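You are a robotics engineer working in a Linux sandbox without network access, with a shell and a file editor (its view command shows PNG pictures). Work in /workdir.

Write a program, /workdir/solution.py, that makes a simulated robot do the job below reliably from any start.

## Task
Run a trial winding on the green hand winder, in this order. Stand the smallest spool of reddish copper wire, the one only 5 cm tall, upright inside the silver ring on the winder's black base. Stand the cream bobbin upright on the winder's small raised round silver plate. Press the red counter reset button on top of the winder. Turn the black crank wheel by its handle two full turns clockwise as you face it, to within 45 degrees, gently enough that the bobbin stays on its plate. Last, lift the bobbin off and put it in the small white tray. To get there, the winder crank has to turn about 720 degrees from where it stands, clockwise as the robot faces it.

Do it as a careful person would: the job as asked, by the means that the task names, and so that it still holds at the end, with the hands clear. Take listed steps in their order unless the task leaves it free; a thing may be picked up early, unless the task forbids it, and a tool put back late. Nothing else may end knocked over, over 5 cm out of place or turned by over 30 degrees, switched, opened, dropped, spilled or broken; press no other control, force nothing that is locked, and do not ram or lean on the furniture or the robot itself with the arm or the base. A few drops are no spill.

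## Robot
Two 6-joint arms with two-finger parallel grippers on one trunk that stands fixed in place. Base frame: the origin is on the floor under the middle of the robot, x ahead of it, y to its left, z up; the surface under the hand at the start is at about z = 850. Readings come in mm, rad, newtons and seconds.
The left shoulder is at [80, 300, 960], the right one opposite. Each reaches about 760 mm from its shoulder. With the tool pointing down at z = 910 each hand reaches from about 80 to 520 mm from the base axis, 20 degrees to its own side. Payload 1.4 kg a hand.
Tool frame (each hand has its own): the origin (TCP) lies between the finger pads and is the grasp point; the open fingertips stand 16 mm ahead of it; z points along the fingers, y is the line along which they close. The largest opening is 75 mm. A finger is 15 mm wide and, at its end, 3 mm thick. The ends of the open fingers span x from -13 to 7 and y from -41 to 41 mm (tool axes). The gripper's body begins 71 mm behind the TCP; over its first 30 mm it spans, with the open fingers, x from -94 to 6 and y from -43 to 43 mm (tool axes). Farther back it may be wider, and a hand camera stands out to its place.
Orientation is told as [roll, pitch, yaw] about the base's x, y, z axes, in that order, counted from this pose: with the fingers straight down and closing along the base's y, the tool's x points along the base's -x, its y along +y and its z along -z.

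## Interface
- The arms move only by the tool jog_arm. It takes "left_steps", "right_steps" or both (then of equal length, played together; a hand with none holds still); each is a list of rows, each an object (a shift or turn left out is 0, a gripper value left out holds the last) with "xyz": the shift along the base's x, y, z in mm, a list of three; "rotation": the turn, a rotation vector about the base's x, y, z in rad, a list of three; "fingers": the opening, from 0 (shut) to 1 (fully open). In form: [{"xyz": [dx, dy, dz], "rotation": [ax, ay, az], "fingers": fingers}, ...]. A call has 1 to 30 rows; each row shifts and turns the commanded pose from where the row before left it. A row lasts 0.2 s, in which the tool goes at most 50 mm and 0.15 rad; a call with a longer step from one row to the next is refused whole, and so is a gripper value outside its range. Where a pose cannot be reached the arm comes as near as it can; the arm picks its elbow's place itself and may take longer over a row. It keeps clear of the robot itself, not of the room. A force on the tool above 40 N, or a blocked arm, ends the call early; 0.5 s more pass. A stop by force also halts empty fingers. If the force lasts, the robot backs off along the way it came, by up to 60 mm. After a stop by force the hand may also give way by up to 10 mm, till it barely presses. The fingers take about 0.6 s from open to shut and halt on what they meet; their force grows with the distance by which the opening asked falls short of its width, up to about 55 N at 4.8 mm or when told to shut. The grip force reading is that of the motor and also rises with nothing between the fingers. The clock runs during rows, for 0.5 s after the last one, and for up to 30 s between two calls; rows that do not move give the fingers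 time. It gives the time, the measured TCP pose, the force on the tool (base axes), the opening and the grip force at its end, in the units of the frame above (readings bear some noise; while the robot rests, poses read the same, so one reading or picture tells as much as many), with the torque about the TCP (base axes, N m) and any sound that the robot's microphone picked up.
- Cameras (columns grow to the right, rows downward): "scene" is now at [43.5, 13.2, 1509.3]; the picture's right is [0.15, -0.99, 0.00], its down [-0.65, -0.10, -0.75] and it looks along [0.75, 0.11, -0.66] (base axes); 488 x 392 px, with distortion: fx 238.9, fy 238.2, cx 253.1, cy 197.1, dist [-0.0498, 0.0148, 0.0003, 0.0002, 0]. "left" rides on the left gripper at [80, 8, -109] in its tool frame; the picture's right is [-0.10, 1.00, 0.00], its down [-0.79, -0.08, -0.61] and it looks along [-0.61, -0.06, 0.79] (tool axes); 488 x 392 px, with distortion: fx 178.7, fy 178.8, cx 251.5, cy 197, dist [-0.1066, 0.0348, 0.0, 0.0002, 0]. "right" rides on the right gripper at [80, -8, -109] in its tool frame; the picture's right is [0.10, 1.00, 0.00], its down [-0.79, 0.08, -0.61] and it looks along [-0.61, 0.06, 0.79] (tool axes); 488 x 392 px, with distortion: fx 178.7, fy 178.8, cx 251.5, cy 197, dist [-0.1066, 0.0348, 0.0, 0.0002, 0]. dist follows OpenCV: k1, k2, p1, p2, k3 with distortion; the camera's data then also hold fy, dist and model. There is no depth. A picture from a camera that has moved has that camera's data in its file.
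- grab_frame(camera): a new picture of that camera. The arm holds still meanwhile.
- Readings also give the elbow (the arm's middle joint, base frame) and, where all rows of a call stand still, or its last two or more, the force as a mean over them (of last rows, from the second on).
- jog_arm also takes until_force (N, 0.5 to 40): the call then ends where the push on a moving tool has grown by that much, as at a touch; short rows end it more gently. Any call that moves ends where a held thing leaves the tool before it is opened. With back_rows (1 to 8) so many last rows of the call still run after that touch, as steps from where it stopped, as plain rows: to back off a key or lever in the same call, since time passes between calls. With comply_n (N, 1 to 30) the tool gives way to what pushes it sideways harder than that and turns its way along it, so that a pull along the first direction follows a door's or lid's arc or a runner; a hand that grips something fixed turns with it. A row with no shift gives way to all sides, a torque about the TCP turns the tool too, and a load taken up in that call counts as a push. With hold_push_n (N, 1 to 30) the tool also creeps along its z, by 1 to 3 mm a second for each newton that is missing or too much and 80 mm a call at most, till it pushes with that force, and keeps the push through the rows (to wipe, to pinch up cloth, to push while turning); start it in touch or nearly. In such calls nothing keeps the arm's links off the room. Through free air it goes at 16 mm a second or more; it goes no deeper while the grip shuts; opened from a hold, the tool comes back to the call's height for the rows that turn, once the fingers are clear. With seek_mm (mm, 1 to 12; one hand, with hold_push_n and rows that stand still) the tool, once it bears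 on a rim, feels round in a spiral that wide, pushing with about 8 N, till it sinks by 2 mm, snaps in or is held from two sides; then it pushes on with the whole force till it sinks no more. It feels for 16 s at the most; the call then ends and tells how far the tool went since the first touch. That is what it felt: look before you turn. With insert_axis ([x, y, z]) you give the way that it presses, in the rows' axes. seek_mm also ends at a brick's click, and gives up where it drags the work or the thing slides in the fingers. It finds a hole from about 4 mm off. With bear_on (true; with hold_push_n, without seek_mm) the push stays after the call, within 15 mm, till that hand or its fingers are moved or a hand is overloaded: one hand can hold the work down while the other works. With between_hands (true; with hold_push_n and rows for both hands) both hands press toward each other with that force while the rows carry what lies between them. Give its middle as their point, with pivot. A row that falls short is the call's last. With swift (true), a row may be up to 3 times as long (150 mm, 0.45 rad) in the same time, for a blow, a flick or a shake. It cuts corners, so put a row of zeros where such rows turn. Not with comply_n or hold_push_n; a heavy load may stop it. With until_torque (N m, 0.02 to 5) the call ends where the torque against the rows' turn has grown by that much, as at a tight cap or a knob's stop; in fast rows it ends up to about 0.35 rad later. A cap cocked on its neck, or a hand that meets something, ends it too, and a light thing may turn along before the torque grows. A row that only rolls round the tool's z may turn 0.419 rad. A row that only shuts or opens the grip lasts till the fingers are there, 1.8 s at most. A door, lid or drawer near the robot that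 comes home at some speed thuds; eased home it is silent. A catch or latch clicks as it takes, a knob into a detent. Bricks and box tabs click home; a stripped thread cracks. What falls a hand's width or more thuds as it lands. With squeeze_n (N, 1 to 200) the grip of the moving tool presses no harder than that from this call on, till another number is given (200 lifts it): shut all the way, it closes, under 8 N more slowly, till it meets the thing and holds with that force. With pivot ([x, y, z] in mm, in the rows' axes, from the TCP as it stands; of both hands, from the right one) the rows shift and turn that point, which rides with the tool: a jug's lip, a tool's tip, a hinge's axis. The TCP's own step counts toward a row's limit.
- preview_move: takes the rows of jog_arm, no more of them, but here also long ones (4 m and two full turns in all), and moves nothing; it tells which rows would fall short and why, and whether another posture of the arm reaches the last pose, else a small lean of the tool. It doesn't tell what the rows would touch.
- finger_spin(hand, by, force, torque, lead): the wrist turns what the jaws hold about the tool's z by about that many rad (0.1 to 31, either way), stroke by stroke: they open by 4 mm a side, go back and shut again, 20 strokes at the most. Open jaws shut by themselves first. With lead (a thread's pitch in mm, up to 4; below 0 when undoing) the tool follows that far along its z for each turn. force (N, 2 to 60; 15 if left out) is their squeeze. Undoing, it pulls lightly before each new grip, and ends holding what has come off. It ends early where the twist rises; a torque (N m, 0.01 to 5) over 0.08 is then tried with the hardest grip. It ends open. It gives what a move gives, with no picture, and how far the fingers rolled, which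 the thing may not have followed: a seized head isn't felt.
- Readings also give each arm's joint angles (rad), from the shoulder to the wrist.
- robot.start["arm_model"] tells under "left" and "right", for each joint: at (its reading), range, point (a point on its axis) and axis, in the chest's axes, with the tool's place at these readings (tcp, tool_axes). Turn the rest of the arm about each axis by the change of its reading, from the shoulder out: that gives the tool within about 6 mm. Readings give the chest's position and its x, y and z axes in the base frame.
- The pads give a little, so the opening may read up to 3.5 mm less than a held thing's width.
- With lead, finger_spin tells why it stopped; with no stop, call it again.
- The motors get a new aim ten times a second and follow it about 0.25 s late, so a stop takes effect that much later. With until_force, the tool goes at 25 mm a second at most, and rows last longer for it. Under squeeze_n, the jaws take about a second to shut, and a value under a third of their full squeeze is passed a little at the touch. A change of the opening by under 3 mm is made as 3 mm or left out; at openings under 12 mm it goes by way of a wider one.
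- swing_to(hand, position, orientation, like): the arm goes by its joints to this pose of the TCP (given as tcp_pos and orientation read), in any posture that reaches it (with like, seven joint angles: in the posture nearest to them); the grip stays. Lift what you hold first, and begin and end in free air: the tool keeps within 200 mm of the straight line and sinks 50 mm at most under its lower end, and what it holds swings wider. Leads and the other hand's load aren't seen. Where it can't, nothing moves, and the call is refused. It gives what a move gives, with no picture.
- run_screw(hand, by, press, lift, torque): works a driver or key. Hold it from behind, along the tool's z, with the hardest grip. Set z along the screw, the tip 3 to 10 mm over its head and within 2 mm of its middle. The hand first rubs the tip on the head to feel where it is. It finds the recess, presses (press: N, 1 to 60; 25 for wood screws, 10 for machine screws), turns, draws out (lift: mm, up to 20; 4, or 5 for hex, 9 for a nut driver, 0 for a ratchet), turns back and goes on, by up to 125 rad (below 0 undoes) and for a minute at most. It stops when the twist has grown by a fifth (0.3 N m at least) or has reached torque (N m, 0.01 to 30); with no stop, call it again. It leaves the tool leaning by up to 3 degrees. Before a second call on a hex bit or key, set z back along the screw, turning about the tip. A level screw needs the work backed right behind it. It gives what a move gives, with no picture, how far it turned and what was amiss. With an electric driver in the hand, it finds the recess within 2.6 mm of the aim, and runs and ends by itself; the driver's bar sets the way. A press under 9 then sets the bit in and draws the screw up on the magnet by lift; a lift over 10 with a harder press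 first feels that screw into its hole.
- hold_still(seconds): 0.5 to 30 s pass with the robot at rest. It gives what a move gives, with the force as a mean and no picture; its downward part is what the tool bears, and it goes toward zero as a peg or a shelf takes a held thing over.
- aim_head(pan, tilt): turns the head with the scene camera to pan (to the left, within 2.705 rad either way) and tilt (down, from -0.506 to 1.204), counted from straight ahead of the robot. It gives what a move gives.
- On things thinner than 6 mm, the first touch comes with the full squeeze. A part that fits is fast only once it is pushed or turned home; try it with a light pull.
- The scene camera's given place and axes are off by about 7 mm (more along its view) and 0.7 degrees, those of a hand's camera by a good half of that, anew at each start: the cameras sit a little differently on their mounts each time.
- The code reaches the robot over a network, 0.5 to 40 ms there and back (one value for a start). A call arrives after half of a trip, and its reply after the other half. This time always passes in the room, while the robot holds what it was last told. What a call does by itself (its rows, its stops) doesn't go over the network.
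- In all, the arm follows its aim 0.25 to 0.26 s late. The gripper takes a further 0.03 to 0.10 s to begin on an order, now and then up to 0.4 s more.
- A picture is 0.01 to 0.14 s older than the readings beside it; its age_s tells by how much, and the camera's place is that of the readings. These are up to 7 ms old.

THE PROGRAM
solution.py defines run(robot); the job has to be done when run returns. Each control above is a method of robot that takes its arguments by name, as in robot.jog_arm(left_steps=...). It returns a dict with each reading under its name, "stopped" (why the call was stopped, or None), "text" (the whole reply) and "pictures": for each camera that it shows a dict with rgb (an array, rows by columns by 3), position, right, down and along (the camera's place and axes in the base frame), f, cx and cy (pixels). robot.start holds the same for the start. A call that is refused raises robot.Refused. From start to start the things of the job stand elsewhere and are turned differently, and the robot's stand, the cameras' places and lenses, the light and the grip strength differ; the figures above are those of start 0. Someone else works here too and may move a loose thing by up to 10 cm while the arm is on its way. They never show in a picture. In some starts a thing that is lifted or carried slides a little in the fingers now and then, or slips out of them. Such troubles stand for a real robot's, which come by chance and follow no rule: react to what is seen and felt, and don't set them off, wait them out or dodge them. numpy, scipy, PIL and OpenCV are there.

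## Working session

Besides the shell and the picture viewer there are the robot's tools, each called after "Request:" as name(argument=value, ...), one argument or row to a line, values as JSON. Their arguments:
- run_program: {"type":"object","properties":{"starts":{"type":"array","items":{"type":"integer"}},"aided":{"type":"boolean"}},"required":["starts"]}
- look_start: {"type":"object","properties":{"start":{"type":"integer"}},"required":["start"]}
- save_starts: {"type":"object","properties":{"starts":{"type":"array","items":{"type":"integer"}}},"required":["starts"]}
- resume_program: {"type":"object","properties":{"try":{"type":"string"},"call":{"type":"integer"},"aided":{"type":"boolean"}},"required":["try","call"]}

Start 0 reads:
time_s: 0.0
left_tcp_pos: [397.6, 298.6, 884.8]
left_orientation: [0.002, -0.002, -0.01]
left_force: [0.2, -0.2, -0.2]
left_wrist_torque: [0.0, 0.01, 0.0]
left_finger_gap: 75.0
left_grasp_force: 0.1
left_joint angles: [0.005, 0.468, 0.0, 1.627, 1.045, 1.573, -0.005]
left_elbow: [198.9, 299.0, 1196.0]
right_tcp_pos: [397.6, -298.0, 884.2]
right_orientation: [0.007, -0.003, 0.009]
right_force: [-0.4, -0.2, -0.3]
right_wrist_torque: [0.0, 0.01, -0.03]
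right_finger_gap: 75.0
right_grasp_force: 0.1
right_joint angles: [0.003, 0.468, 0.0, 1.628, 1.044, 1.564, -0.005]
right_elbow: [198.9, -299.1, 1196.0]
chest position: [-0.0, -0.1, 959.9]
chest axes: [[1.0, 0.0, 0.0], [0.0, 1.0, 0.0], [0.0, 0.0, 1.0]]
head pan, tilt: [0.147, 0.717]
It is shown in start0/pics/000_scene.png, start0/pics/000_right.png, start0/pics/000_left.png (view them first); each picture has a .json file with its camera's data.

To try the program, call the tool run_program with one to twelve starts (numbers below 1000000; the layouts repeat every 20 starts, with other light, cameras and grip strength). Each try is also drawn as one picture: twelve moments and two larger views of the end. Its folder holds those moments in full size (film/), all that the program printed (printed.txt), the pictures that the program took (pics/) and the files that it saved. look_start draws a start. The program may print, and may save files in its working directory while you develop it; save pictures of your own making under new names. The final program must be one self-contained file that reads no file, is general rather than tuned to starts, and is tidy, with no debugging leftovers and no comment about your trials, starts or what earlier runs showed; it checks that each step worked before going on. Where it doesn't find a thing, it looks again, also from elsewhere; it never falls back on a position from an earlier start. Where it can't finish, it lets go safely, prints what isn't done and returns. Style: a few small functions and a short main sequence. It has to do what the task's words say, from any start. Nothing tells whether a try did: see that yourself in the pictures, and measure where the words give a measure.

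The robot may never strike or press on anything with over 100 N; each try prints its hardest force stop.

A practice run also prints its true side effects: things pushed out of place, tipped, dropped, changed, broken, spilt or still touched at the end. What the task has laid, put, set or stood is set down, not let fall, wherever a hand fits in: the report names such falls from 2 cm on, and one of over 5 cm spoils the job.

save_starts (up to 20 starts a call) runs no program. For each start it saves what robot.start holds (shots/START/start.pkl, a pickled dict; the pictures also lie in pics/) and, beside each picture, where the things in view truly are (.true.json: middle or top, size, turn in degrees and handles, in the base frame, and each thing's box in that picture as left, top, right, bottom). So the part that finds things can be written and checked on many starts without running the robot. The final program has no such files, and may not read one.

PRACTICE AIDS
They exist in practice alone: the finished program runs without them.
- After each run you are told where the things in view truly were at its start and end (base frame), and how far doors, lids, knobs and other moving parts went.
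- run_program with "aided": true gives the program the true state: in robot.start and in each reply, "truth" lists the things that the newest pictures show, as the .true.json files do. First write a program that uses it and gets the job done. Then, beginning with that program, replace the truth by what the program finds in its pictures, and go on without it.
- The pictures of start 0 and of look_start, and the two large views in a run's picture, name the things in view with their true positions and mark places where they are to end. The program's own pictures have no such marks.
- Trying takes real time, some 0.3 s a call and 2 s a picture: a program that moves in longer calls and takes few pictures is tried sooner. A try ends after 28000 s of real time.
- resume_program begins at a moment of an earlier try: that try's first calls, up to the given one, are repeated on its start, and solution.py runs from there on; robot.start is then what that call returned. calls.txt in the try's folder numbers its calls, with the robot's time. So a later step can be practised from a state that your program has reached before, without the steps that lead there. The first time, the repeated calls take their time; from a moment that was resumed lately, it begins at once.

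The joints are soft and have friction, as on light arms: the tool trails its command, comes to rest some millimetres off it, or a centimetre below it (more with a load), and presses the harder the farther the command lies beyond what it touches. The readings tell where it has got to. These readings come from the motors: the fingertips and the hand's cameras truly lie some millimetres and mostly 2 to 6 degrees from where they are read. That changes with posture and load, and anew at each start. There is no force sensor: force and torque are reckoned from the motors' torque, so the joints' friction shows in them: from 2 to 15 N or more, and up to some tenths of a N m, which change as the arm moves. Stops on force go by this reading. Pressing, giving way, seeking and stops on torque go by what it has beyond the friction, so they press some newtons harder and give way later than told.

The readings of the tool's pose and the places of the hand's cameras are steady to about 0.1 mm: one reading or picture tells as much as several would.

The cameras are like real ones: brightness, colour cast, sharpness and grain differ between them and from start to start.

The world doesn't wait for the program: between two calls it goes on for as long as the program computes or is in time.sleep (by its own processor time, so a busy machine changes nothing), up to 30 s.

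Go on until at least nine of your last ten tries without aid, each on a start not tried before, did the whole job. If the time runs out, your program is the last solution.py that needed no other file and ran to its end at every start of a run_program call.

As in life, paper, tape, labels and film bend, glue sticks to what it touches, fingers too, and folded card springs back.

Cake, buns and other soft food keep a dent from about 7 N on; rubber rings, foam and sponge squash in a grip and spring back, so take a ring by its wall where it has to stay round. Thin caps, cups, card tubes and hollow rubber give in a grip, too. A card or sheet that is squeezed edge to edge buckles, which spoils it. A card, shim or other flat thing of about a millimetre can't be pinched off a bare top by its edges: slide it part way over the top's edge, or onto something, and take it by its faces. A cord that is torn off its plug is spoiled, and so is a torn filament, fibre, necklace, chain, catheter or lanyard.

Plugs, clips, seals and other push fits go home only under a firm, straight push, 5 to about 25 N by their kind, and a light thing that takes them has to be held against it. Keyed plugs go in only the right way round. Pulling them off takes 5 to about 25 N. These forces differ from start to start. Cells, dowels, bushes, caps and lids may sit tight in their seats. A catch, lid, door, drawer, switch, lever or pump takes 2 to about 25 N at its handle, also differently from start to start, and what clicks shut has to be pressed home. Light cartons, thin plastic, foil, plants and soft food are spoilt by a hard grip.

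```bash
cd /workdir; ls -laR . | head -50; cat start0/pics/*.json; nproc; free -g; python3 -V; python3 -c "import cv2, scipy, numpy; print(cv2.__version__, scipy.__version__, numpy.__version__)"
```

```text
.:
total 16
drwxr-xr-x  4 agent agent 4096 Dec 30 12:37 .
drwxr-xr-x 22 root  root  4096 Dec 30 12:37 ..
drwxr-xr-x  2 agent agent 4096 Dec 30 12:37 pics
drwxr-xr-x  3 agent agent 4096 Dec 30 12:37 start0

./pics:
total 8
drwxr-xr-x 2 agent agent 4096 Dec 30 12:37 .
drwxr-xr-x 4 agent agent 4096 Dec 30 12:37 ..

./start0:
total 12
drwxr-xr-x 3 agent agent 4096 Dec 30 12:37 .
drwxr-xr-x 4 agent agent 4096 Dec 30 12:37 ..
drwxr-xr-x 2 agent agent 4096 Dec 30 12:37 pics

./start0/pics:
total 724
drwxr-xr-x 2 agent agent   4096 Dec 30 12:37 .
drwxr-xr-x 3 agent agent   4096 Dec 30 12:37 ..
-rw-r--r-- 1 agent agent    269 Jan  1  1970 000_left.json
-rw-r--r-- 1 agent agent 215617 Jan  1  1970 000_left.png
-rw-r--r-- 1 agent agent    270 Jan  1  1970 000_right.json
-rw-r--r-- 1 agent agent 257265 Jan  1  1970 000_right.png
-rw-r--r-- 1 agent agent    272 Jan  1  1970 000_scene.json
-rw-r--r-- 1 agent agent 245299 Jan  1  1970 000_scene.png
{"position": [316.4, 307.4, 993.3], "right": [0.1088, 0.994, 0.0022], "down": [0.7842, -0.0871, 0.6144], "along": [0.6109, -0.0651, -0.789], "f": 178.7, "cx": 251.5, "cy": 197.0, "fy": 178.8, "dist": [-0.1066, 0.0348, 0.0, 0.0002, 0], "model": "radial", "age_s": 0.126}{"position": [317.9, -305.8, 993.4], "right": [-0.106, 0.9944, 0.0066], "down": [0.7843, 0.0794, 0.6154], "along": [0.6114, 0.0704, -0.7882], "f": 178.7, "cx": 251.5, "cy": 197.0, "fy": 178.8, "dist": [-0.1066, 0.0348, 0.0, 0.0002, 0], "model": "radial", "age_s": 0.096}{"position": [43.5, 13.2, 1509.3], "right": [0.1457, -0.9893, 0.0], "down": [-0.6502, -0.0958, -0.7537], "along":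 [0.7456, 0.1098, -0.6573], "f": 238.9, "cx": 253.1, "cy": 197.1, "fy": 238.2, "dist": [-0.0498, 0.0148, 0.0003, 0.0002, 0], "model": "radial", "age_s": 0.112}2
               total        used        free      shared  buff/cache   available
Mem:               3           0           3           0           0           3
Swap:              0           0           0
Python 3.13.15
4.12.0 1.16.1 2.3.5
```

View /workdir/start0/pics/000_scene.png

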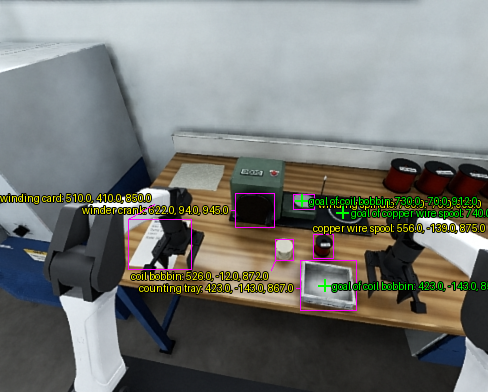

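View /workdir/start0/pics/000_right.png

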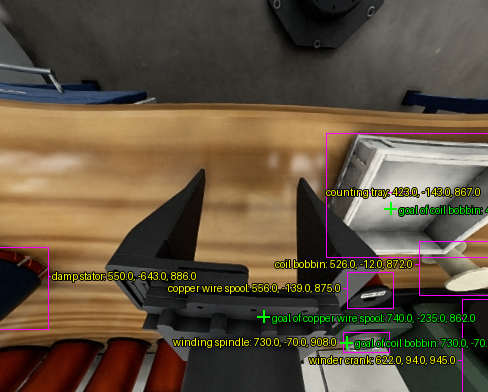

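View /workdir/start0/pics/000_left.png

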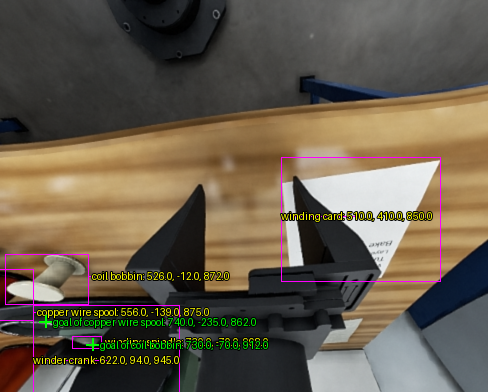

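Request:
save_starts(
  starts=[0,1,2,3,4,5,6,7,8,9,10,11,12,13,14,15,16,17,18,19],
)

```text
shots/0: start.pkl, pics/000_scene.true.json, pics/000_right.true.json, pics/000_left.true.json
shots/1: start.pkl, pics/000_scene.true.json, pics/000_right.true.json, pics/000_left.true.json
shots/2: start.pkl, pics/000_scene.true.json, pics/000_right.true.json, pics/000_left.true.json
start 3: the simulator could not run this start; take another
shots/4: start.pkl, pics/000_scene.true.json, pics/000_right.true.json, pics/000_left.true.json
shots/5: start.pkl, pics/000_scene.true.json, pics/000_right.true.json, pics/000_left.true.json
shots/6: start.pkl, pics/000_scene.true.json, pics/000_right.true.json, pics/000_left.true.json
shots/7: start.pkl, pics/000_scene.true.json, pics/000_right.true.json, pics/000_left.true.json
shots/8: start.pkl, pics/000_scene.true.json, pics/000_right.true.json, pics/000_left.true.json
shots/9: start.pkl, pics/000_scene.true.json, pics/000_right.true.json, pics/000_left.true.json
shots/10: start.pkl, pics/000_scene.true.json, pics/000_right.true.json, pics/000_left.true.json
shots/11: start.pkl, pics/000_scene.true.json, pics/000_right.true.json, pics/000_left.true.json
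shots/12: start.pkl, pics/000_scene.true.json, pics/000_right.true.json, pics/000_left.true.json
shots/13: start.pkl, pics/000_scene.true.json, pics/000_right.true.json, pics/000_left.true.json
shots/14: start.pkl, pics/000_scene.true.json, pics/000_right.true.json, pics/000_left.true.json
shots/15: start.pkl, pics/000_scene.true.json, pics/000_right.true.json, pics/000_left.true.json
shots/16: start.pkl, pics/000_scene.true.json, pics/000_right.true.json, pics/000_left.true.json
shots/17: start.pkl, pics/000_scene.true.json, pics/000_right.true.json, pics/000_left.true.json
shots/18: start.pkl, pics/000_scene.true.json, pics/000_right.true.json, pics/000_left.true.json
shots/19: start.pkl, pics/000_scene.true.json, pics/000_right.true.json, pics/000_left.true.json
```

Request:
look_start(
  start=1,
)

```text
time_s: 0.0
left_tcp_pos: [398.4, 302.0, 885.6]
left_orientation: [0.009, -0.005, -0.004]
left_force: [-0.6, 0.5, -0.9]
left_wrist_torque: [0.02, -0.02, 0.0]
left_finger_gap: 75.1
left_grasp_force: 0.1
left_joint angles: [0.0, 0.466, 0.0, 1.625, 1.045, 1.58, -0.003]
left_elbow: [198.9, 300.1, 1195.9]
right_tcp_pos: [288.0, -573.2, 888.7]
right_orientation: [-0.019, -0.005, -0.005]
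right_force: [0.2, 0.2, -0.9]
right_wrist_torque: [-0.03, 0.01, 0.0]
right_finger_gap: 75.1
right_grasp_force: 0.1
right_joint angles: [-0.784, 0.464, 0.0, 1.614, 1.045, 1.581, -0.778]
right_elbow: [157.9, -398.0, 1195.8]
chest position: [-0.1, -0.1, 960.1]
chest axes: [[1.0, 0.0, 0.0], [0.0, 1.0, 0.0], [0.0, 0.0, 1.0]]
head pan, tilt: [-0.232, 0.897]
pictures: runs/002_start1/pics/000_scene.png, runs/002_start1/pics/000_right.png, runs/002_start1/pics/000_left.png
```

```bash
cd /workdir; ls . shots/0 shots/0/pics runs/*; cat shots/0/pics/000_scene.true.json; python3 -c "
import pickle
d=pickle.load(open('shots/0/start.pkl','rb'))
for k,v in d.items():
    if k=='pictures':
        for c,p in v.items():
            print(c,{a:(b if a!='rgb' else b.shape) for a,b in p.items()})
    else: print(k,':',v)
"
```

```text
.:
pics
runs
shots
start0

runs/002_start1:
pics

shots/0:
pics
start.pkl

shots/0/pics:
000_left.json
000_left.png
000_left.true.json
000_right.json
000_right.png
000_right.true.json
000_scene.json
000_scene.png
000_scene.true.json
{"time_s": 0.0, "things": [{"name": "copper wire spool", "centre": [556.0, -139.0, 875.0], "size": [56.0, 55.0, 50.0], "yaw": -79.0, "tilt": 0, "foot_top_z": [850.0, 900.0], "box": [313, 234, 333, 258]}, {"name": "spool stand", "top": [740.0, -235.0, 862.0], "size": [110.0, 110.0], "yaw": -90.0}, {"name": "coil bobbin", "centre": [526.0, -12.0, 872.0], "size": [55.0, 55.0, 44.0], "yaw": -2.0, "tilt": 0, "foot_top_z": [850.0, 894.0], "box": [275, 239, 293, 260]}, {"name": "winder plate", "top": [730.0, -70.0, 912.0], "size": [56.0, 56.0], "yaw": -90.0}, {"name": "winder crank", "centre": [622.0, 94.0, 945.0], "handles": [[585.0, 45.0, 945.0]], "moves": "turns", "axis": [1.0, 0.0, 0.0], "pivot": [650.0, 100.0, 945.0], "now": 0.0,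 "shut_open": [0.0, 360.0], "box": [235, 193, 274, 227]}, {"name": "counting tray", "centre": [423.0, -143.0, 867.0], "size": [140.0, 110.0, 35.0], "yaw": 88.0, "tilt": 0, "foot_top_z": [850.0, 885.0], "box": [300, 260, 356, 310]}, {"name": "winding card", "centre": [510.0, 410.0, 850.0], "corners": [[400.0, 476.0, 850.0], [410.0, 329.0, 850.0], [620.0, 344.0, 850.0], [610.0, 491.0, 850.0]], "top_z": 851.0, "own_corners": [[400.0, 476.0, 850.0], [410.0, 329.0, 850.0], [620.0, 344.0, 850.0], [610.0, 491.0, 850.0]], "lies_open": 1.0, "box": [128, 219, 191, 269]}, {"name": "damp stator", "centre": [550.0, -643.0, 886.0], "size": [100.0, 100.0, 72.0], "yaw": -90.0, "tilt": 0, "foot_top_z": [850.0, 922.0]}, {"name": "winding spindle", "centre": [730.0, -70.0, 908.0], "moves": "turns", "axis": [0.0, 0.0, 1.0], "pivot": [730.0, -70.0, 910.0], "now": 0.0, "shut_open": [0.0, 360.0], "box": [293, 194, 314, 209]}]}stopped : None
text : time_s: 0.0
left_tcp_pos: [397.6, 298.6, 884.8]
left_orientation: [0.002, -0.002, -0.01]
left_force: [0.2, -0.2, -0.2]
left_wrist_torque: [0.0, 0.01, 0.0]
left_finger_gap: 75.0
left_grasp_force: 0.1
left_joint angles: [0.005, 0.468, 0.0, 1.627, 1.045, 1.573, -0.005]
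left_elbow: [198.9, 299.0, 1196.0]
right_tcp_pos: [397.6, -298.0, 884.2]
right_orientation: [0.007, -0.003, 0.009]
right_force: [-0.4, -0.2, -0.3]
right_wrist_torque: [0.0, 0.01, -0.03]
right_finger_gap: 75.0
right_grasp_force: 0.1
right_joint angles: [0.003, 0.468, 0.0, 1.628, 1.044, 1.564, -0.005]
right_elbow: [198.9, -299.1, 1196.0]
chest position: [-0.0, -0.1, 959.9]
chest axes: [[1.0, 0.0, 0.0], [0.0, 1.0, 0.0], [0.0, 0.0, 1.0]]
head pan, tilt: [0.147, 0.717]
time_s : 0.0
left_tcp_pos : [397.6, 298.6, 884.8]
left_orientation : [0.002, -0.002, -0.01]
left_force : [0.2, -0.2, -0.2]
left_wrist_torque : [0.0, 0.01, 0.0]
left_finger_gap : 75.0
left_grasp_force : 0.1
left_joint angles : [0.005, 0.468, 0.0, 1.627, 1.045, 1.573, -0.005]
left_elbow : [198.9, 299.0, 1196.0]
right_tcp_pos : [397.6, -298.0, 884.2]
right_orientation : [0.007, -0.003, 0.009]
right_force : [-0.4, -0.2, -0.3]
right_wrist_torque : [0.0, 0.01, -0.03]
right_finger_gap : 75.0
right_grasp_force : 0.1
right_joint angles : [0.003, 0.468, 0.0, 1.628, 1.044, 1.564, -0.005]
right_elbow : [198.9, -299.1, 1196.0]
chest position : [-0.0, -0.1, 959.9]
chest axes : [[1.0, 0.0, 0.0], [0.0, 1.0, 0.0], [0.0, 0.0, 1.0]]
head pan, tilt : [0.147, 0.717]
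scene {'position': array([  43.5,   13.2, 1509.3]), 'right': array([ 0.1457, -0.9893,  0.    ]), 'down': array([-0.6502, -0.0958, -0.7537]), 'along': array([ 0.7456,  0.1098, -0.6573]), 'f': 238.9, 'cx': 253.1, 'cy': 197.1, 'fy': 238.2, 'dist': array([-0.0498,  0.0148,  0.0003,  0.0002,  0.    ]), 'model': 'radial', 'age_s': 0.112, 'rgb': (392, 488, 3)}
right {'position': array([ 317.9, -305.8,  993.4]), 'right': array([-0.106 ,  0.9944,  0.0066]), 'down': array([0.7843, 0.0794, 0.6154]), 'along': array([ 0.6114,  0.0704, -0.7882]), 'f': 178.7, 'cx': 251.5, 'cy': 197.0, 'fy': 178.8, 'dist': array([-0.1066,  0.0348,  0.    ,  0.0002,  0.    ]), 'model': 'radial', 'age_s': 0.096, 'rgb': (392, 488, 3)}
left {'position': array([316.4, 307.4, 993.3]), 'right': array([0.1088, 0.994 , 0.0022]), 'down': array([ 0.7842, -0.0871,  0.6144]), 'along': array([ 0.6109, -0.0651, -0.789 ]), 'f': 178.7, 'cx': 251.5, 'cy': 197.0, 'fy': 178.8, 'dist': array([-0.1066,  0.0348,  0.    ,  0.0002,  0.    ]), 'model': 'radial', 'age_s': 0.126, 'rgb': (392, 488, 3)}
arm_model : {'left': {'at': [0.00524, 0.4674, 0.0, 1.62665, 1.0451, 1.57184, -0.00541], 'range': [[-2.58309, 3.01942], [-1.53589, 2.05949], [0.0, 0.0], [0.03491, 3.05433], [-1.53589, 1.53589], [0.03491, 3.10669], [-2.05949, 2.05949]], 'point': [[60.0, 300.0, -40.9], [80.0, 299.9, 0.0], [80.0, 299.9, 0.0], [198.9, 299.3, 235.7], [441.1, 298.0, 165.2], [480.8, 297.8, 91.3], [441.4, 298.1, 55.9]], 'axis': [[0.0, 0.0, -1.0], [0.0052, 1.0, 0.0], [0.0, 0.0, 0.0], [0.0052, 1.0, 0.0], [0.0052, 1.0, 0.0], [1.0, -0.0052, 0.0024], [-0.0024, -0.0011, 1.0]], 'slides': [False, False, False, False, False, False, False], 'tcp': [397.7, 298.7, -75.2], 'tool_axes': [[-0.9999, 0.0107, -0.0024], [0.0107, 0.9999, 0.0011], [0.0024, 0.0011, -1.0]]}, 'right':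 {'at': [0.00367, 0.4681, 0.0, 1.62787, 1.04318, 1.56416, -0.00576], 'range': [[-2.58309, 3.01942], [-1.53589, 2.05949], [0.0, 0.0], [0.03491, 3.05433], [-1.53589, 1.53589], [0.03491, 3.10669], [-2.05949, 2.05949]], 'point': [[60.0, -300.0, -40.9], [80.0, -299.9, 0.0], [80.0, -299.9, 0.0], [199.1, -299.5, 235.6], [441.2, -298.6, 164.7], [480.9, -298.5, 90.8], [441.5, -298.4, 55.4]], 'axis': [[0.0, 0.0, 1.0], [-0.0037, 1.0, 0.0], [0.0, 0.0, 0.0], [-0.0037, 1.0, 0.0], [-0.0037, 1.0, 0.0], [-1.0, -0.0037, -0.0026], [0.0026, 0.0066, -1.0]], 'slides': [False, False, False, False, False, False, False], 'tcp': [397.8, -297.9, -75.7], 'tool_axes': [[-1.0, -0.0094, -0.0027], [-0.0094, 0.9999, 0.0065], [0.0026, 0.0066, -1.0]]}}
```

View /workdir/runs/002_start1/pics/000_scene.png

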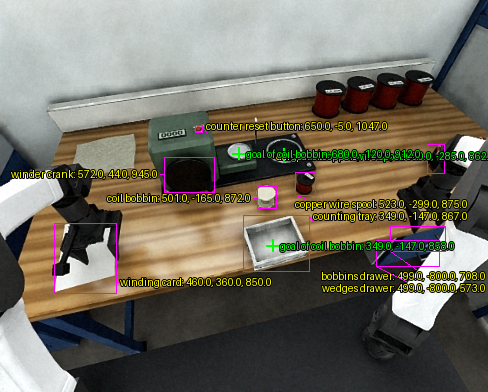

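```bash
cd /workdir; mkdir -p dev; cat > dev/tab.py <<'E'
import json,glob,pickle,os
for s in range(20):
    if not os.path.exists(f'shots/{s}/start.pkl'): continue
    T={}
    for c in ['scene','left','right']:
        for t in json.load(open(f'shots/{s}/pics/000_{c}.true.json'))['things']:
            T.setdefault(t['name'],t)
    d=pickle.load(open(f'shots/{s}/start.pkl','rb'))
    print('---',s,d['left_tcp_pos'],d['right_tcp_pos'],d['head pan, tilt'],d['chest position'], d['pictures']['scene']['position'], d['pictures']['scene']['f'], d['pictures']['left']['f'])
    for n,t in T.items():
        print('   ',n,{k:v for k,v in t.items() if k not in('name','box','corners','own_corners','shut_open','moves','lies_open','foot_top_z','tilt')})
E
python3 dev/tab.py
```

```text
--- 0 [397.6, 298.6, 884.8] [397.6, -298.0, 884.2] [0.147, 0.717] [-0.0, -0.1, 959.9] [  43.5   13.2 1509.3] 238.9 178.7
    copper wire spool {'centre': [556.0, -139.0, 875.0], 'size': [56.0, 55.0, 50.0], 'yaw': -79.0}
    spool stand {'top': [740.0, -235.0, 862.0], 'size': [110.0, 110.0], 'yaw': -90.0}
    coil bobbin {'centre': [526.0, -12.0, 872.0], 'size': [55.0, 55.0, 44.0], 'yaw': -2.0}
    winder plate {'top': [730.0, -70.0, 912.0], 'size': [56.0, 56.0], 'yaw': -90.0}
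    winder crank {'centre': [622.0, 94.0, 945.0], 'handles': [[585.0, 45.0, 945.0]], 'axis': [1.0, 0.0, 0.0], 'pivot': [650.0, 100.0, 945.0], 'now': 0.0}
    counting tray {'centre': [423.0, -143.0, 867.0], 'size': [140.0, 110.0, 35.0], 'yaw': 88.0}
    winding card {'centre': [510.0, 410.0, 850.0], 'top_z': 851.0}
    damp stator {'centre': [550.0, -643.0, 886.0], 'size': [100.0, 100.0, 72.0], 'yaw': -90.0}
    winding spindle {'centre': [730.0, -70.0, 908.0], 'axis': [0.0, 0.0, 1.0], 'pivot': [730.0, -70.0, 910.0], 'now': 0.0}
--- 1 [398.4, 302.0, 885.6] [288.0, -573.2, 888.7] [-0.232, 0.897] [-0.1, -0.1, 960.1] [  32.7  -18.6 1493.9] 258.3 178.7
    copper wire spool {'centre': [523.0, -299.0, 875.0], 'size': [56.0, 55.0, 50.0], 'yaw': 26.0}
    spool stand {'top': [690.0, -285.0, 862.0], 'size': [110.0, 110.0], 'yaw': -90.0}
    coil bobbin {'centre': [501.0, -165.0, 872.0], 'size': [55.0, 55.0, 44.0], 'yaw': 121.0}
    winder plate {'top': [680.0, -120.0, 912.0], 'size': [56.0, 56.0], 'yaw': -90.0}
    counter reset button {'centre': [650.0, -5.0, 1047.0], 'handles': [[650.0, -5.0, 1051.0]], 'axis': [0.0, 0.0, -1.0], 'now': -0.0}
    winder crank {'centre': [572.0, 44.0, 945.0], 'handles': [[535.0, -5.0, 945.0]], 'axis': [1.0, 0.0, 0.0], 'pivot': [600.0, 50.0, 945.0], 'now': 0.0}
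    counting tray {'centre': [349.0, -147.0, 867.0], 'size': [140.0, 110.0, 35.0], 'yaw': 93.0}
    winding card {'centre': [460.0, 360.0, 850.0], 'top_z': 851.0}
    damp stator {'centre': [500.0, -812.0, 886.0], 'size': [100.0, 100.0, 72.0], 'yaw': -90.0}
    bobbins drawer {'centre': [499.0, -800.0, 708.0], 'handles': [[282.0, -800.0, 719.0]], 'axis': [-1.0, 0.0, 0.0], 'now': 0.0}
    wedges drawer {'centre': [499.0, -800.0, 573.0], 'handles': [[282.0, -800.0, 584.0]], 'axis': [-1.0, 0.0, 0.0], 'now': 0.0}
    stator {'centre': [500.0, -962.0, 886.0], 'size': [100.0, 100.0, 72.0], 'yaw': -90.0}
--- 2 [397.0, 301.7, 884.7] [308.0, -302.3, 884.2] [-0.112, 0.819] [-0.0, -0.1, 960.0] [  38.8   -9.5 1500.4] 235.1 178.7
    copper wire spool {'centre': [527.0, -267.0, 875.0], 'size': [56.0, 55.0, 50.0], 'yaw': 157.0}
    spool stand {'top': [740.0, -135.0, 862.0], 'size': [110.0, 110.0], 'yaw': -90.0}
    coil bobbin {'centre': [577.0, 4.0, 872.0], 'size': [55.0, 55.0, 44.0], 'yaw': 53.0}
    winder plate {'top': [730.0, 30.0, 912.0], 'size': [56.0, 56.0], 'yaw': -90.0}
    counter reset button {'centre': [700.0, 145.0, 1047.0], 'handles': [[700.0, 145.0, 1051.0]], 'axis': [0.0, 0.0, -1.0], 'now': -0.0}
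    winder crank {'centre': [622.0, 194.0, 945.0], 'handles': [[585.0, 145.0, 945.0]], 'axis': [1.0, 0.0, 0.0], 'pivot': [650.0, 200.0, 945.0], 'now': 0.0}
    counting tray {'centre': [406.0, -266.0, 867.0], 'size': [140.0, 110.0, 35.0], 'yaw': 75.0}
    winding card {'centre': [510.0, 510.0, 850.0], 'top_z': 851.0}
    winding spindle {'centre': [730.0, 30.0, 908.0], 'axis': [0.0, 0.0, 1.0], 'pivot': [730.0, 30.0, 910.0], 'now': 0.0}
--- 4 [396.9, 298.1, 885.0] [393.5, -300.0, 884.4] [-0.187, 0.88] [0.2, 0.1, 959.9] [  34.4  -15.2 1495.3] 228.0 178.7
    copper wire spool {'centre': [521.0, -249.0, 875.0], 'size': [56.0, 55.0, 50.0], 'yaw': 105.0}
    spool stand {'top': [690.0, -185.0, 862.0], 'size': [110.0, 110.0], 'yaw': -90.0}
    coil bobbin {'centre': [514.0, -95.0, 872.0], 'size': [55.0, 55.0, 44.0], 'yaw': -109.0}
    winder plate {'top': [680.0, -20.0, 912.0], 'size': [56.0, 56.0], 'yaw': -90.0}
    counter reset button {'centre': [650.0, 95.0, 1047.0], 'handles': [[650.0, 95.0, 1051.0]], 'axis': [0.0, 0.0, -1.0], 'now': -0.0}
    winder crank {'centre': [572.0, 144.0, 945.0], 'handles': [[535.0, 95.0, 945.0]], 'axis': [1.0, 0.0, 0.0], 'pivot': [600.0, 150.0, 945.0], 'now': 0.0}
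    counting tray {'centre': [361.0, -159.0, 867.0], 'size': [140.0, 110.0, 35.0], 'yaw': -91.0}
    winding card {'centre': [460.0, 460.0, 850.0], 'top_z': 851.0}
    winding spindle {'centre': [680.0, -20.0, 908.0], 'axis': [0.0, 0.0, 1.0], 'pivot': [680.0, -20.0, 910.0], 'now': 0.0}
--- 5 [393.7, 298.9, 889.8] [398.4, -303.1, 883.8] [-0.105, 0.791] [-0.0, 0.1, 960.0] [  40.3   -9.1 1502.8] 209.8 178.7
    copper wire spool {'centre': [502.0, 56.0, 875.0], 'size': [56.0, 55.0, 50.0], 'yaw': 8.0}
    spool stand {'top': [740.0, -135.0, 862.0], 'size': [110.0, 110.0], 'yaw': -90.0}
    coil bobbin {'centre': [601.0, 75.0, 872.0], 'size': [55.0, 55.0, 44.0], 'yaw': 133.0}
    winder plate {'top': [730.0, 30.0, 912.0], 'size': [56.0, 56.0], 'yaw': -90.0}
    winder crank {'centre': [622.0, 194.0, 945.0], 'handles': [[585.0, 145.0, 945.0]], 'axis': [1.0, 0.0, 0.0], 'pivot': [650.0, 200.0, 945.0], 'now': 0.0}
    counting tray {'centre': [438.0, -82.0, 867.0], 'size': [140.0, 110.0, 35.0], 'yaw': -128.0}
    winding card {'centre': [510.0, 510.0, 850.0], 'top_z': 851.0}
    damp stator {'centre': [550.0, -566.0, 886.0], 'size': [100.0, 100.0, 72.0], 'yaw': -90.0}
    bobbins drawer {'centre': [549.0, -650.0, 708.0], 'handles': [[332.0, -650.0, 719.0]], 'axis': [-1.0, 0.0, 0.0], 'now': 0.0}
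    winding spindle {'centre': [730.0, 30.0, 908.0], 'axis': [0.0, 0.0, 1.0], 'pivot': [730.0, 30.0, 910.0], 'now': 0.0}
--- 6 [397.0, 299.9, 884.2] [399.3, -299.9, 884.4] [-0.162, 0.815] [-0.0, -0.2, 960.0] [  38.4  -13.8 1500.7] 258.1 178.7
    copper wire spool {'centre': [538.0, -212.0, 875.0], 'size': [56.0, 55.0, 50.0], 'yaw': -108.0}
    spool stand {'top': [690.0, -185.0, 862.0], 'size': [110.0, 110.0], 'yaw': -90.0}
    coil bobbin {'centre': [419.0, 84.0, 872.0], 'size': [55.0, 55.0, 44.0], 'yaw': 72.0}
    winder plate {'top': [680.0, -20.0, 912.0], 'size': [56.0, 56.0], 'yaw': -90.0}
    counter reset button {'centre': [650.0, 95.0, 1047.0], 'handles': [[650.0, 95.0, 1051.0]], 'axis': [0.0, 0.0, -1.0], 'now': -0.0}
    winder crank {'centre': [572.0, 144.0, 945.0], 'handles': [[535.0, 95.0, 945.0]], 'axis': [1.0, 0.0, 0.0], 'pivot': [600.0, 150.0, 945.0], 'now': 0.0}
    counting tray {'centre': [374.0, -62.0, 867.0], 'size': [140.0, 110.0, 35.0], 'yaw': 110.0}
    winding card {'centre': [460.0, 460.0, 850.0], 'top_z': 851.0}
    damp stator {'centre': [500.0, -649.0, 886.0], 'size': [100.0, 100.0, 72.0], 'yaw': -90.0}
    winding spindle {'centre': [680.0, -20.0, 908.0], 'axis': [0.0, 0.0, 1.0], 'pivot': [680.0, -20.0, 910.0], 'now': 0.0}
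    bobbins drawer {'centre': [499.0, -700.0, 708.0], 'handles': [[282.0, -700.0, 719.0]], 'axis': [-1.0, 0.0, 0.0], 'now': 0.0}
--- 7 [397.6, 298.4, 886.8] [336.2, -526.3, 888.4] [-0.01, 0.885] [0.1, -0.1, 959.9] [ 3.5500e+01 -9.0000e-01  1.4949e+03] 214.0 178.7
    copper wire spool {'centre': [496.0, -293.0, 875.0], 'size': [56.0, 55.0, 50.0], 'yaw': 5.0}
    spool stand {'top': [690.0, -135.0, 862.0], 'size': [110.0, 110.0], 'yaw': -90.0}
    coil bobbin {'centre': [464.0, -22.0, 872.0], 'size': [55.0, 55.0, 44.0], 'yaw': 87.0}
    winder plate {'top': [680.0, 30.0, 912.0], 'size': [56.0, 56.0], 'yaw': -90.0}
    winder crank {'centre': [572.0, 194.0, 945.0], 'handles': [[535.0, 145.0, 945.0]], 'axis': [1.0, 0.0, 0.0], 'pivot': [600.0, 200.0, 945.0], 'now': 0.0}
    counting tray {'centre': [387.0, -174.0, 867.0], 'size': [140.0, 110.0, 35.0], 'yaw': 87.0}
    winding card {'centre': [460.0, 510.0, 850.0], 'top_z': 851.0}
    bobbins drawer {'centre': [499.0, -650.0, 708.0], 'handles': [[282.0, -650.0, 719.0]], 'axis': [-1.0, 0.0, 0.0], 'now': 0.0}
    damp stator {'centre': [500.0, -752.0, 886.0], 'size': [100.0, 100.0, 72.0], 'yaw': -90.0}
    wedges drawer {'centre': [499.0, -650.0, 573.0], 'handles': [[282.0, -650.0, 584.0]], 'axis': [-1.0, 0.0, 0.0], 'now': 0.0}
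    winding spindle {'centre': [680.0, 30.0, 908.0], 'axis': [0.0, 0.0, 1.0], 'pivot': [680.0, 30.0, 910.0], 'now': 0.0}
    stator {'centre': [500.0, -902.0, 886.0], 'size': [100.0, 100.0, 72.0], 'yaw': -90.0}
--- 8 [393.2, 301.7, 889.2] [306.6, -302.1, 884.5] [-0.192, 0.827] [-0.0, 0.1, 960.1] [  37.3  -16.2 1499.7] 249.7 178.7
    copper wire spool {'centre': [591.0, -224.0, 875.0], 'size': [56.0, 55.0, 50.0], 'yaw': 49.0}
    spool stand {'top': [740.0, -185.0, 862.0], 'size': [110.0, 110.0], 'yaw': -90.0}
    coil bobbin {'centre': [556.0, 46.0, 872.0], 'size': [55.0, 55.0, 44.0], 'yaw': 24.0}
    winder plate {'top': [730.0, -20.0, 912.0], 'size': [56.0, 56.0], 'yaw': -90.0}
    counter reset button {'centre': [700.0, 95.0, 1047.0], 'handles': [[700.0, 95.0, 1051.0]], 'axis': [0.0, 0.0, -1.0], 'now': -0.0}
    winder crank {'centre': [622.0, 144.0, 945.0], 'handles': [[585.0, 95.0, 945.0]], 'axis': [1.0, 0.0, 0.0], 'pivot': [650.0, 150.0, 945.0], 'now': 0.0}
    counting tray {'centre': [426.0, -196.0, 867.0], 'size': [140.0, 110.0, 35.0], 'yaw': -113.0}
    winding card {'centre': [510.0, 460.0, 850.0], 'top_z': 851.0}
--- 9 [398.6, 299.4, 886.0] [397.9, -299.7, 884.9] [-0.127, 0.707] [-0.1, 0.1, 960.0] [  44.1  -11.6 1510.3] 234.4 178.7
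    copper wire spool {'centre': [451.0, -171.0, 875.0], 'size': [56.0, 55.0, 50.0], 'yaw': 79.0}
    spool stand {'top': [740.0, -185.0, 862.0], 'size': [110.0, 110.0], 'yaw': -90.0}
    coil bobbin {'centre': [451.0, -88.0, 872.0], 'size': [55.0, 55.0, 44.0], 'yaw': 148.0}
    winder plate {'top': [730.0, -20.0, 912.0], 'size': [56.0, 56.0], 'yaw': -90.0}
    winder crank {'centre': [622.0, 144.0, 945.0], 'handles': [[585.0, 95.0, 945.0]], 'axis': [1.0, 0.0, 0.0], 'pivot': [650.0, 150.0, 945.0], 'now': 0.0}
    counting tray {'centre': [446.0, 55.0, 867.0], 'size': [140.0, 110.0, 35.0], 'yaw': 101.0}
    winding card {'centre': [510.0, 460.0, 850.0], 'top_z': 851.0}
    damp stator {'centre': [550.0, -663.0, 886.0], 'size': [100.0, 100.0, 72.0], 'yaw': -90.0}
    winding spindle {'centre': [730.0, -20.0, 908.0], 'axis': [0.0, 0.0, 1.0], 'pivot': [730.0, -20.0, 910.0], 'now': 0.0}
--- 10 [397.5, 300.6, 884.8] [336.6, -527.1, 886.8] [0.01, 0.689] [0.0, -0.0, 959.9] [4.5700e+01 9.0000e-01 1.5119e+03] 226.3 178.7
    copper wire spool {'centre': [517.0, -327.0, 875.0], 'size': [56.0, 55.0, 50.0], 'yaw': -120.0}
    spool stand {'top': [690.0, -135.0, 862.0], 'size': [110.0, 110.0], 'yaw': -90.0}
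    coil bobbin {'centre': [496.0, -11.0, 872.0], 'size': [55.0, 55.0, 44.0], 'yaw': -92.0}
    winder plate {'top': [680.0, 30.0, 912.0], 'size': [56.0, 56.0], 'yaw': -90.0}
    winder crank {'centre': [572.0, 194.0, 945.0], 'handles': [[535.0, 145.0, 945.0]], 'axis': [1.0, 0.0, 0.0], 'pivot': [600.0, 200.0, 945.0], 'now': 0.0}
    counting tray {'centre': [429.0, -157.0, 867.0], 'size': [140.0, 110.0, 35.0], 'yaw': -85.0}
    winding card {'centre': [460.0, 510.0, 850.0], 'top_z': 851.0}
    bobbins drawer {'centre': [499.0, -650.0, 708.0], 'handles': [[282.0, -650.0, 719.0]], 'axis': [-1.0, 0.0, 0.0], 'now': 0.0}
    damp stator {'centre': [500.0, -799.0, 886.0], 'size': [100.0, 100.0, 72.0], 'yaw': -90.0}
    wedges drawer {'centre': [499.0, -650.0, 573.0], 'handles': [[282.0, -650.0, 584.0]], 'axis': [-1.0, 0.0, 0.0], 'now': 0.0}
    winding spindle {'centre': [680.0, 30.0, 908.0], 'axis': [0.0, 0.0, 1.0], 'pivot': [680.0, 30.0, 910.0], 'now': 0.0}
--- 11 [399.5, 300.3, 885.6] [396.7, -302.9, 884.4] [0.099, 0.744] [0.0, 0.1, 960.1] [  42.7    8.9 1506.9] 203.7 178.7
    copper wire spool {'centre': [522.0, -92.0, 875.0], 'size': [56.0, 55.0, 50.0], 'yaw': 148.0}
    spool stand {'top': [690.0, -185.0, 862.0], 'size': [110.0, 110.0], 'yaw': -90.0}
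    coil bobbin {'centre': [493.0, 59.0, 872.0], 'size': [55.0, 55.0, 44.0], 'yaw': 128.0}
    winder plate {'top': [680.0, -20.0, 912.0], 'size': [56.0, 56.0], 'yaw': -90.0}
    winder crank {'centre': [572.0, 144.0, 945.0], 'handles': [[535.0, 95.0, 945.0]], 'axis': [1.0, 0.0, 0.0], 'pivot': [600.0, 150.0, 945.0], 'now': 0.0}
    counting tray {'centre': [374.0, -113.0, 867.0], 'size': [140.0, 110.0, 35.0], 'yaw': 44.0}
    winding card {'centre': [460.0, 460.0, 850.0], 'top_z': 851.0}
    damp stator {'centre': [500.0, -606.0, 886.0], 'size': [100.0, 100.0, 72.0], 'yaw': -90.0}
    winding spindle {'centre': [680.0, -20.0, 908.0], 'axis': [0.0, 0.0, 1.0], 'pivot': [680.0, -20.0, 910.0], 'now': 0.0}
    bobbins drawer {'centre': [499.0, -700.0, 708.0], 'handles': [[282.0, -700.0, 719.0]], 'axis': [-1.0, 0.0, 0.0], 'now': 0.0}
--- 12 [397.8, 302.7, 885.1] [396.5, -299.5, 884.5] [0.22, 0.827] [-0.1, -0.1, 959.9] [  36.8   18.5 1499.7] 246.0 178.7
    copper wire spool {'centre': [549.0, -135.0, 875.0], 'size': [56.0, 55.0, 50.0], 'yaw': 41.0}
    spool stand {'top': [690.0, -185.0, 862.0], 'size': [110.0, 110.0], 'yaw': -90.0}
    coil bobbin {'centre': [497.0, 33.0, 872.0], 'size': [55.0, 55.0, 44.0], 'yaw': -79.0}
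    winder plate {'top': [680.0, -20.0, 912.0], 'size': [56.0, 56.0], 'yaw': -90.0}
    counter reset button {'centre': [650.0, 95.0, 1047.0], 'handles': [[650.0, 95.0, 1051.0]], 'axis': [0.0, 0.0, -1.0], 'now': -0.0}
    winder crank {'centre': [572.0, 144.0, 945.0], 'handles': [[535.0, 95.0, 945.0]], 'axis': [1.0, 0.0, 0.0], 'pivot': [600.0, 150.0, 945.0], 'now': 0.0}
    counting tray {'centre': [364.0, -26.0, 867.0], 'size': [140.0, 110.0, 35.0], 'yaw': -20.0}
    winding card {'centre': [460.0, 460.0, 850.0], 'top_z': 851.0}
    damp stator {'centre': [500.0, -595.0, 886.0], 'size': [100.0, 100.0, 72.0], 'yaw': -90.0}
    winding spindle {'centre': [680.0, -20.0, 908.0], 'axis': [0.0, 0.0, 1.0], 'pivot': [680.0, -20.0, 910.0], 'now': 0.0}
    bobbins drawer {'centre': [499.0, -700.0, 708.0], 'handles': [[282.0, -700.0, 719.0]], 'axis': [-1.0, 0.0, 0.0], 'now': 0.0}
--- 13 [397.7, 297.2, 884.9] [351.3, -507.6, 886.5] [-0.04, 0.873] [-0.0, 0.1, 959.9] [  37.2   -3.3 1494.7] 212.5 178.7
    copper wire spool {'centre': [506.0, -305.0, 875.0], 'size': [56.0, 55.0, 50.0], 'yaw': -116.0}
    spool stand {'top': [690.0, -85.0, 862.0], 'size': [110.0, 110.0], 'yaw': -90.0}
    coil bobbin {'centre': [469.0, 7.0, 872.0], 'size': [55.0, 55.0, 44.0], 'yaw': 112.0}
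    winder plate {'top': [680.0, 80.0, 912.0], 'size': [56.0, 56.0], 'yaw': -90.0}
    winder crank {'centre': [572.0, 244.0, 945.0], 'handles': [[535.0, 195.0, 945.0]], 'axis': [1.0, 0.0, 0.0], 'pivot': [600.0, 250.0, 945.0], 'now': 0.0}
    counting tray {'centre': [441.0, -128.0, 867.0], 'size': [140.0, 110.0, 35.0], 'yaw': 178.0}
    bobbins drawer {'centre': [499.0, -600.0, 708.0], 'handles': [[282.0, -600.0, 719.0]], 'axis': [-1.0, 0.0, 0.0], 'now': 0.0}
    damp stator {'centre': [500.0, -729.0, 886.0], 'size': [100.0, 100.0, 72.0], 'yaw': -90.0}
    winding card {'centre': [460.0, 560.0, 850.0], 'top_z': 851.0}
    winding spindle {'centre': [680.0, 80.0, 908.0], 'axis': [0.0, 0.0, 1.0], 'pivot': [680.0, 80.0, 910.0], 'now': 0.0}
    wedges drawer {'centre': [499.0, -600.0, 573.0], 'handles': [[282.0, -600.0, 584.0]], 'axis': [-1.0, 0.0, 0.0], 'now': 0.0}
    stator {'centre': [500.0, -879.0, 886.0], 'size': [100.0, 100.0, 72.0], 'yaw': -90.0}
--- 14 [398.1, 303.3, 886.5] [300.0, -560.8, 887.1] [-0.089, 0.773] [-0.1, -0.0, 959.9] [  41.4   -7.8 1504.4] 257.2 178.7
    copper wire spool {'centre': [552.0, -436.0, 875.0], 'size': [56.0, 55.0, 50.0], 'yaw': 116.0}
    spool stand {'top': [690.0, -235.0, 862.0], 'size': [110.0, 110.0], 'yaw': -90.0}
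    coil bobbin {'centre': [493.0, -22.0, 872.0], 'size': [55.0, 55.0, 44.0], 'yaw': -91.0}
    winder plate {'top': [680.0, -70.0, 912.0], 'size': [56.0, 56.0], 'yaw': -90.0}
    counter reset button {'centre': [650.0, 45.0, 1047.0], 'handles': [[650.0, 45.0, 1051.0]], 'axis': [0.0, 0.0, -1.0], 'now': -0.0}
    winder crank {'centre': [572.0, 94.0, 945.0], 'handles': [[535.0, 45.0, 945.0]], 'axis': [1.0, 0.0, 0.0], 'pivot': [600.0, 100.0, 945.0], 'now': 0.0}
    counting tray {'centre': [389.0, -233.0, 867.0], 'size': [140.0, 110.0, 35.0], 'yaw': 34.0}
    winding card {'centre': [460.0, 410.0, 850.0], 'top_z': 851.0}
    bobbins drawer {'centre': [499.0, -750.0, 708.0], 'handles': [[282.0, -750.0, 719.0]], 'axis': [-1.0, 0.0, 0.0], 'now': 0.0}
    damp stator {'centre': [500.0, -832.0, 886.0], 'size': [100.0, 100.0, 72.0], 'yaw': -90.0}
    wedges drawer {'centre': [499.0, -750.0, 573.0], 'handles': [[282.0, -750.0, 584.0]], 'axis': [-1.0, 0.0, 0.0], 'now': 0.0}
--- 15 [394.0, 302.6, 889.8] [296.2, -565.0, 887.4] [-0.372, 0.71] [0.0, 0.2, 959.9] [  38.6  -33.  1510. ] 207.3 178.7
    copper wire spool {'centre': [582.0, -393.0, 875.0], 'size': [56.0, 55.0, 50.0], 'yaw': 100.0}
    spool stand {'top': [740.0, -235.0, 862.0], 'size': [110.0, 110.0], 'yaw': -90.0}
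    coil bobbin {'centre': [519.0, -84.0, 872.0], 'size': [55.0, 55.0, 44.0], 'yaw': -18.0}
    winder plate {'top': [730.0, -70.0, 912.0], 'size': [56.0, 56.0], 'yaw': -90.0}
    winder crank {'centre': [622.0, 94.0, 945.0], 'handles': [[585.0, 45.0, 945.0]], 'axis': [1.0, 0.0, 0.0], 'pivot': [650.0, 100.0, 945.0], 'now': 0.0}
    counting tray {'centre': [435.0, -312.0, 867.0], 'size': [140.0, 110.0, 35.0], 'yaw': 9.0}
    winding card {'centre': [510.0, 410.0, 850.0], 'top_z': 851.0}
    bobbins drawer {'centre': [549.0, -750.0, 708.0], 'handles': [[332.0, -750.0, 719.0]], 'axis': [-1.0, 0.0, 0.0], 'now': 0.0}
    damp stator {'centre': [550.0, -876.0, 886.0], 'size': [100.0, 100.0, 72.0], 'yaw': -90.0}
    wedges drawer {'centre': [549.0, -750.0, 573.0], 'handles': [[332.0, -750.0, 584.0]], 'axis': [-1.0, 0.0, 0.0], 'now': 0.0}
--- 16 [397.7, 302.5, 885.2] [397.5, -302.6, 884.3] [0.155, 0.778] [0.0, -0.1, 960.1] [  40.4   13.5 1503.8] 253.2 178.7
    copper wire spool {'centre': [539.0, 23.0, 875.0], 'size': [56.0, 55.0, 50.0], 'yaw': -157.0}
    spool stand {'top': [740.0, -135.0, 862.0], 'size': [110.0, 110.0], 'yaw': -90.0}
    coil bobbin {'centre': [530.0, 108.0, 872.0], 'size': [55.0, 55.0, 44.0], 'yaw': 98.0}
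    winder plate {'top': [730.0, 30.0, 912.0], 'size': [56.0, 56.0], 'yaw': -90.0}
    winder crank {'centre': [622.0, 194.0, 945.0], 'handles': [[585.0, 145.0, 945.0]], 'axis': [1.0, 0.0, 0.0], 'pivot': [650.0, 200.0, 945.0], 'now': 0.0}
    counting tray {'centre': [392.0, 111.0, 867.0], 'size': [140.0, 110.0, 35.0], 'yaw': -90.0}
    winding card {'centre': [510.0, 510.0, 850.0], 'top_z': 851.0}
    damp stator {'centre': [550.0, -578.0, 886.0], 'size': [100.0, 100.0, 72.0], 'yaw': -90.0}
    bobbins drawer {'centre': [549.0, -650.0, 708.0], 'handles': [[332.0, -650.0, 719.0]], 'axis': [-1.0, 0.0, 0.0], 'now': 0.0}
    winding spindle {'centre': [730.0, 30.0, 908.0], 'axis': [0.0, 0.0, 1.0], 'pivot': [730.0, 30.0, 910.0], 'now': 0.0}
--- 17 [394.1, 303.0, 887.4] [397.3, -300.1, 884.7] [0.185, 0.838] [0.1, -0.0, 960.1] [  36.8   15.5 1498.8] 231.2 178.7
    copper wire spool {'centre': [448.0, -180.0, 875.0], 'size': [56.0, 55.0, 50.0], 'yaw': -105.0}
    spool stand {'top': [690.0, -135.0, 862.0], 'size': [110.0, 110.0], 'yaw': -90.0}
    coil bobbin {'centre': [434.0, 104.0, 872.0], 'size': [55.0, 55.0, 44.0], 'yaw': -70.0}
    winder plate {'top': [680.0, 30.0, 912.0], 'size': [56.0, 56.0], 'yaw': -90.0}
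    winder crank {'centre': [572.0, 194.0, 945.0], 'handles': [[535.0, 145.0, 945.0]], 'axis': [1.0, 0.0, 0.0], 'pivot': [600.0, 200.0, 945.0], 'now': 0.0}
    counting tray {'centre': [377.0, -42.0, 867.0], 'size': [140.0, 110.0, 35.0], 'yaw': -141.0}
    winding card {'centre': [460.0, 510.0, 850.0], 'top_z': 851.0}
    damp stator {'centre': [500.0, -606.0, 886.0], 'size': [100.0, 100.0, 72.0], 'yaw': -90.0}
    winding spindle {'centre': [680.0, 30.0, 908.0], 'axis': [0.0, 0.0, 1.0], 'pivot': [680.0, 30.0, 910.0], 'now': 0.0}
    bobbins drawer {'centre': [499.0, -650.0, 708.0], 'handles': [[282.0, -650.0, 719.0]], 'axis': [-1.0, 0.0, 0.0], 'now': 0.0}
--- 18 [397.2, 299.5, 884.7] [314.3, -548.8, 885.5] [-0.14, 0.675] [-0.1, -0.0, 959.9] [  45.3  -12.8 1513.2] 219.8 178.7
    copper wire spool {'centre': [508.0, -376.0, 875.0], 'size': [56.0, 55.0, 50.0], 'yaw': 112.0}
    spool stand {'top': [740.0, -185.0, 862.0], 'size': [110.0, 110.0], 'yaw': -90.0}
    coil bobbin {'centre': [597.0, -102.0, 872.0], 'size': [55.0, 55.0, 44.0], 'yaw': -136.0}
    winder plate {'top': [730.0, -20.0, 912.0], 'size': [56.0, 56.0], 'yaw': -90.0}
    winder crank {'centre': [622.0, 144.0, 945.0], 'handles': [[585.0, 95.0, 945.0]], 'axis': [1.0, 0.0, 0.0], 'pivot': [650.0, 150.0, 945.0], 'now': 0.0}
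    counting tray {'centre': [523.0, -231.0, 867.0], 'size': [140.0, 110.0, 35.0], 'yaw': 21.0}
    winding card {'centre': [510.0, 460.0, 850.0], 'top_z': 851.0}
    bobbins drawer {'centre': [549.0, -700.0, 708.0], 'handles': [[332.0, -700.0, 719.0]], 'axis': [-1.0, 0.0, 0.0], 'now': 0.0}
    damp stator {'centre': [550.0, -840.0, 886.0], 'size': [100.0, 100.0, 72.0], 'yaw': -90.0}
    wedges drawer {'centre': [549.0, -700.0, 573.0], 'handles': [[332.0, -700.0, 584.0]], 'axis': [-1.0, 0.0, 0.0], 'now': 0.0}
--- 19 [397.2, 299.7, 888.0] [334.0, -528.0, 887.4] [-0.136, 0.901] [0.0, 0.0, 959.9] [  33.8  -10.9 1493.6] 235.7 178.7
    copper wire spool {'centre': [550.0, -301.0, 875.0], 'size': [56.0, 55.0, 50.0], 'yaw': 176.0}
    spool stand {'top': [690.0, -135.0, 862.0], 'size': [110.0, 110.0], 'yaw': -90.0}
    coil bobbin {'centre': [394.0, -36.0, 872.0], 'size': [55.0, 55.0, 44.0], 'yaw': -97.0}
    winder plate {'top': [680.0, 30.0, 912.0], 'size': [56.0, 56.0], 'yaw': -90.0}
    counter reset button {'centre': [650.0, 145.0, 1047.0], 'handles': [[650.0, 145.0, 1051.0]], 'axis': [0.0, 0.0, -1.0], 'now': -0.0}
    winder crank {'centre': [572.0, 194.0, 945.0], 'handles': [[535.0, 145.0, 945.0]], 'axis': [1.0, 0.0, 0.0], 'pivot': [600.0, 200.0, 945.0], 'now': 0.0}
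    counting tray {'centre': [394.0, -238.0, 867.0], 'size': [140.0, 110.0, 35.0], 'yaw': 127.0}
    winding card {'centre': [460.0, 510.0, 850.0], 'top_z': 851.0}
    bobbins drawer {'centre': [499.0, -650.0, 708.0], 'handles': [[282.0, -650.0, 719.0]], 'axis': [-1.0, 0.0, 0.0], 'now': 0.0}
    damp stator {'centre': [500.0, -762.0, 886.0], 'size': [100.0, 100.0, 72.0], 'yaw': -90.0}
    wedges drawer {'centre': [499.0, -650.0, 573.0], 'handles': [[282.0, -650.0, 584.0]], 'axis': [-1.0, 0.0, 0.0], 'now': 0.0}
    winding spindle {'centre': [680.0, 30.0, 908.0], 'axis': [0.0, 0.0, 1.0], 'pivot': [680.0, 30.0, 910.0], 'now': 0.0}
    stator {'centre': [500.0, -912.0, 886.0], 'size': [100.0, 100.0, 72.0], 'yaw': -90.0}
```

```bash
cd /workdir; cat > dev/mont.py <<'E'
import cv2,numpy as np,os
S=[s for s in range(20) if os.path.exists(f'shots/{s}/start.pkl')]
for k in range(0,len(S),6):
    ims=[]
    for s in S[k:k+6]:
        im=cv2.imread(f'shots/{s}/pics/000_scene.png'); cv2.putText(im,str(s),(5,20),0,0.7,(0,0,255),2); ims.append(im)
    while len(ims)<6: ims.append(np.zeros_like(ims[0]))
    cv2.imwrite(f'dev/m{k//6}.png',np.vstack([np.hstack(ims[:3]),np.hstack(ims[3:])]))
im=cv2.imread('shots/1/pics/000_scene.png')[70:280,120:380]
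cv2.imwrite('dev/z.png',cv2.resize(im,None,fx=5,fy=5,interpolation=cv2.INTER_CUBIC))
E
python3 dev/mont.py
```

```text
(no output)
```

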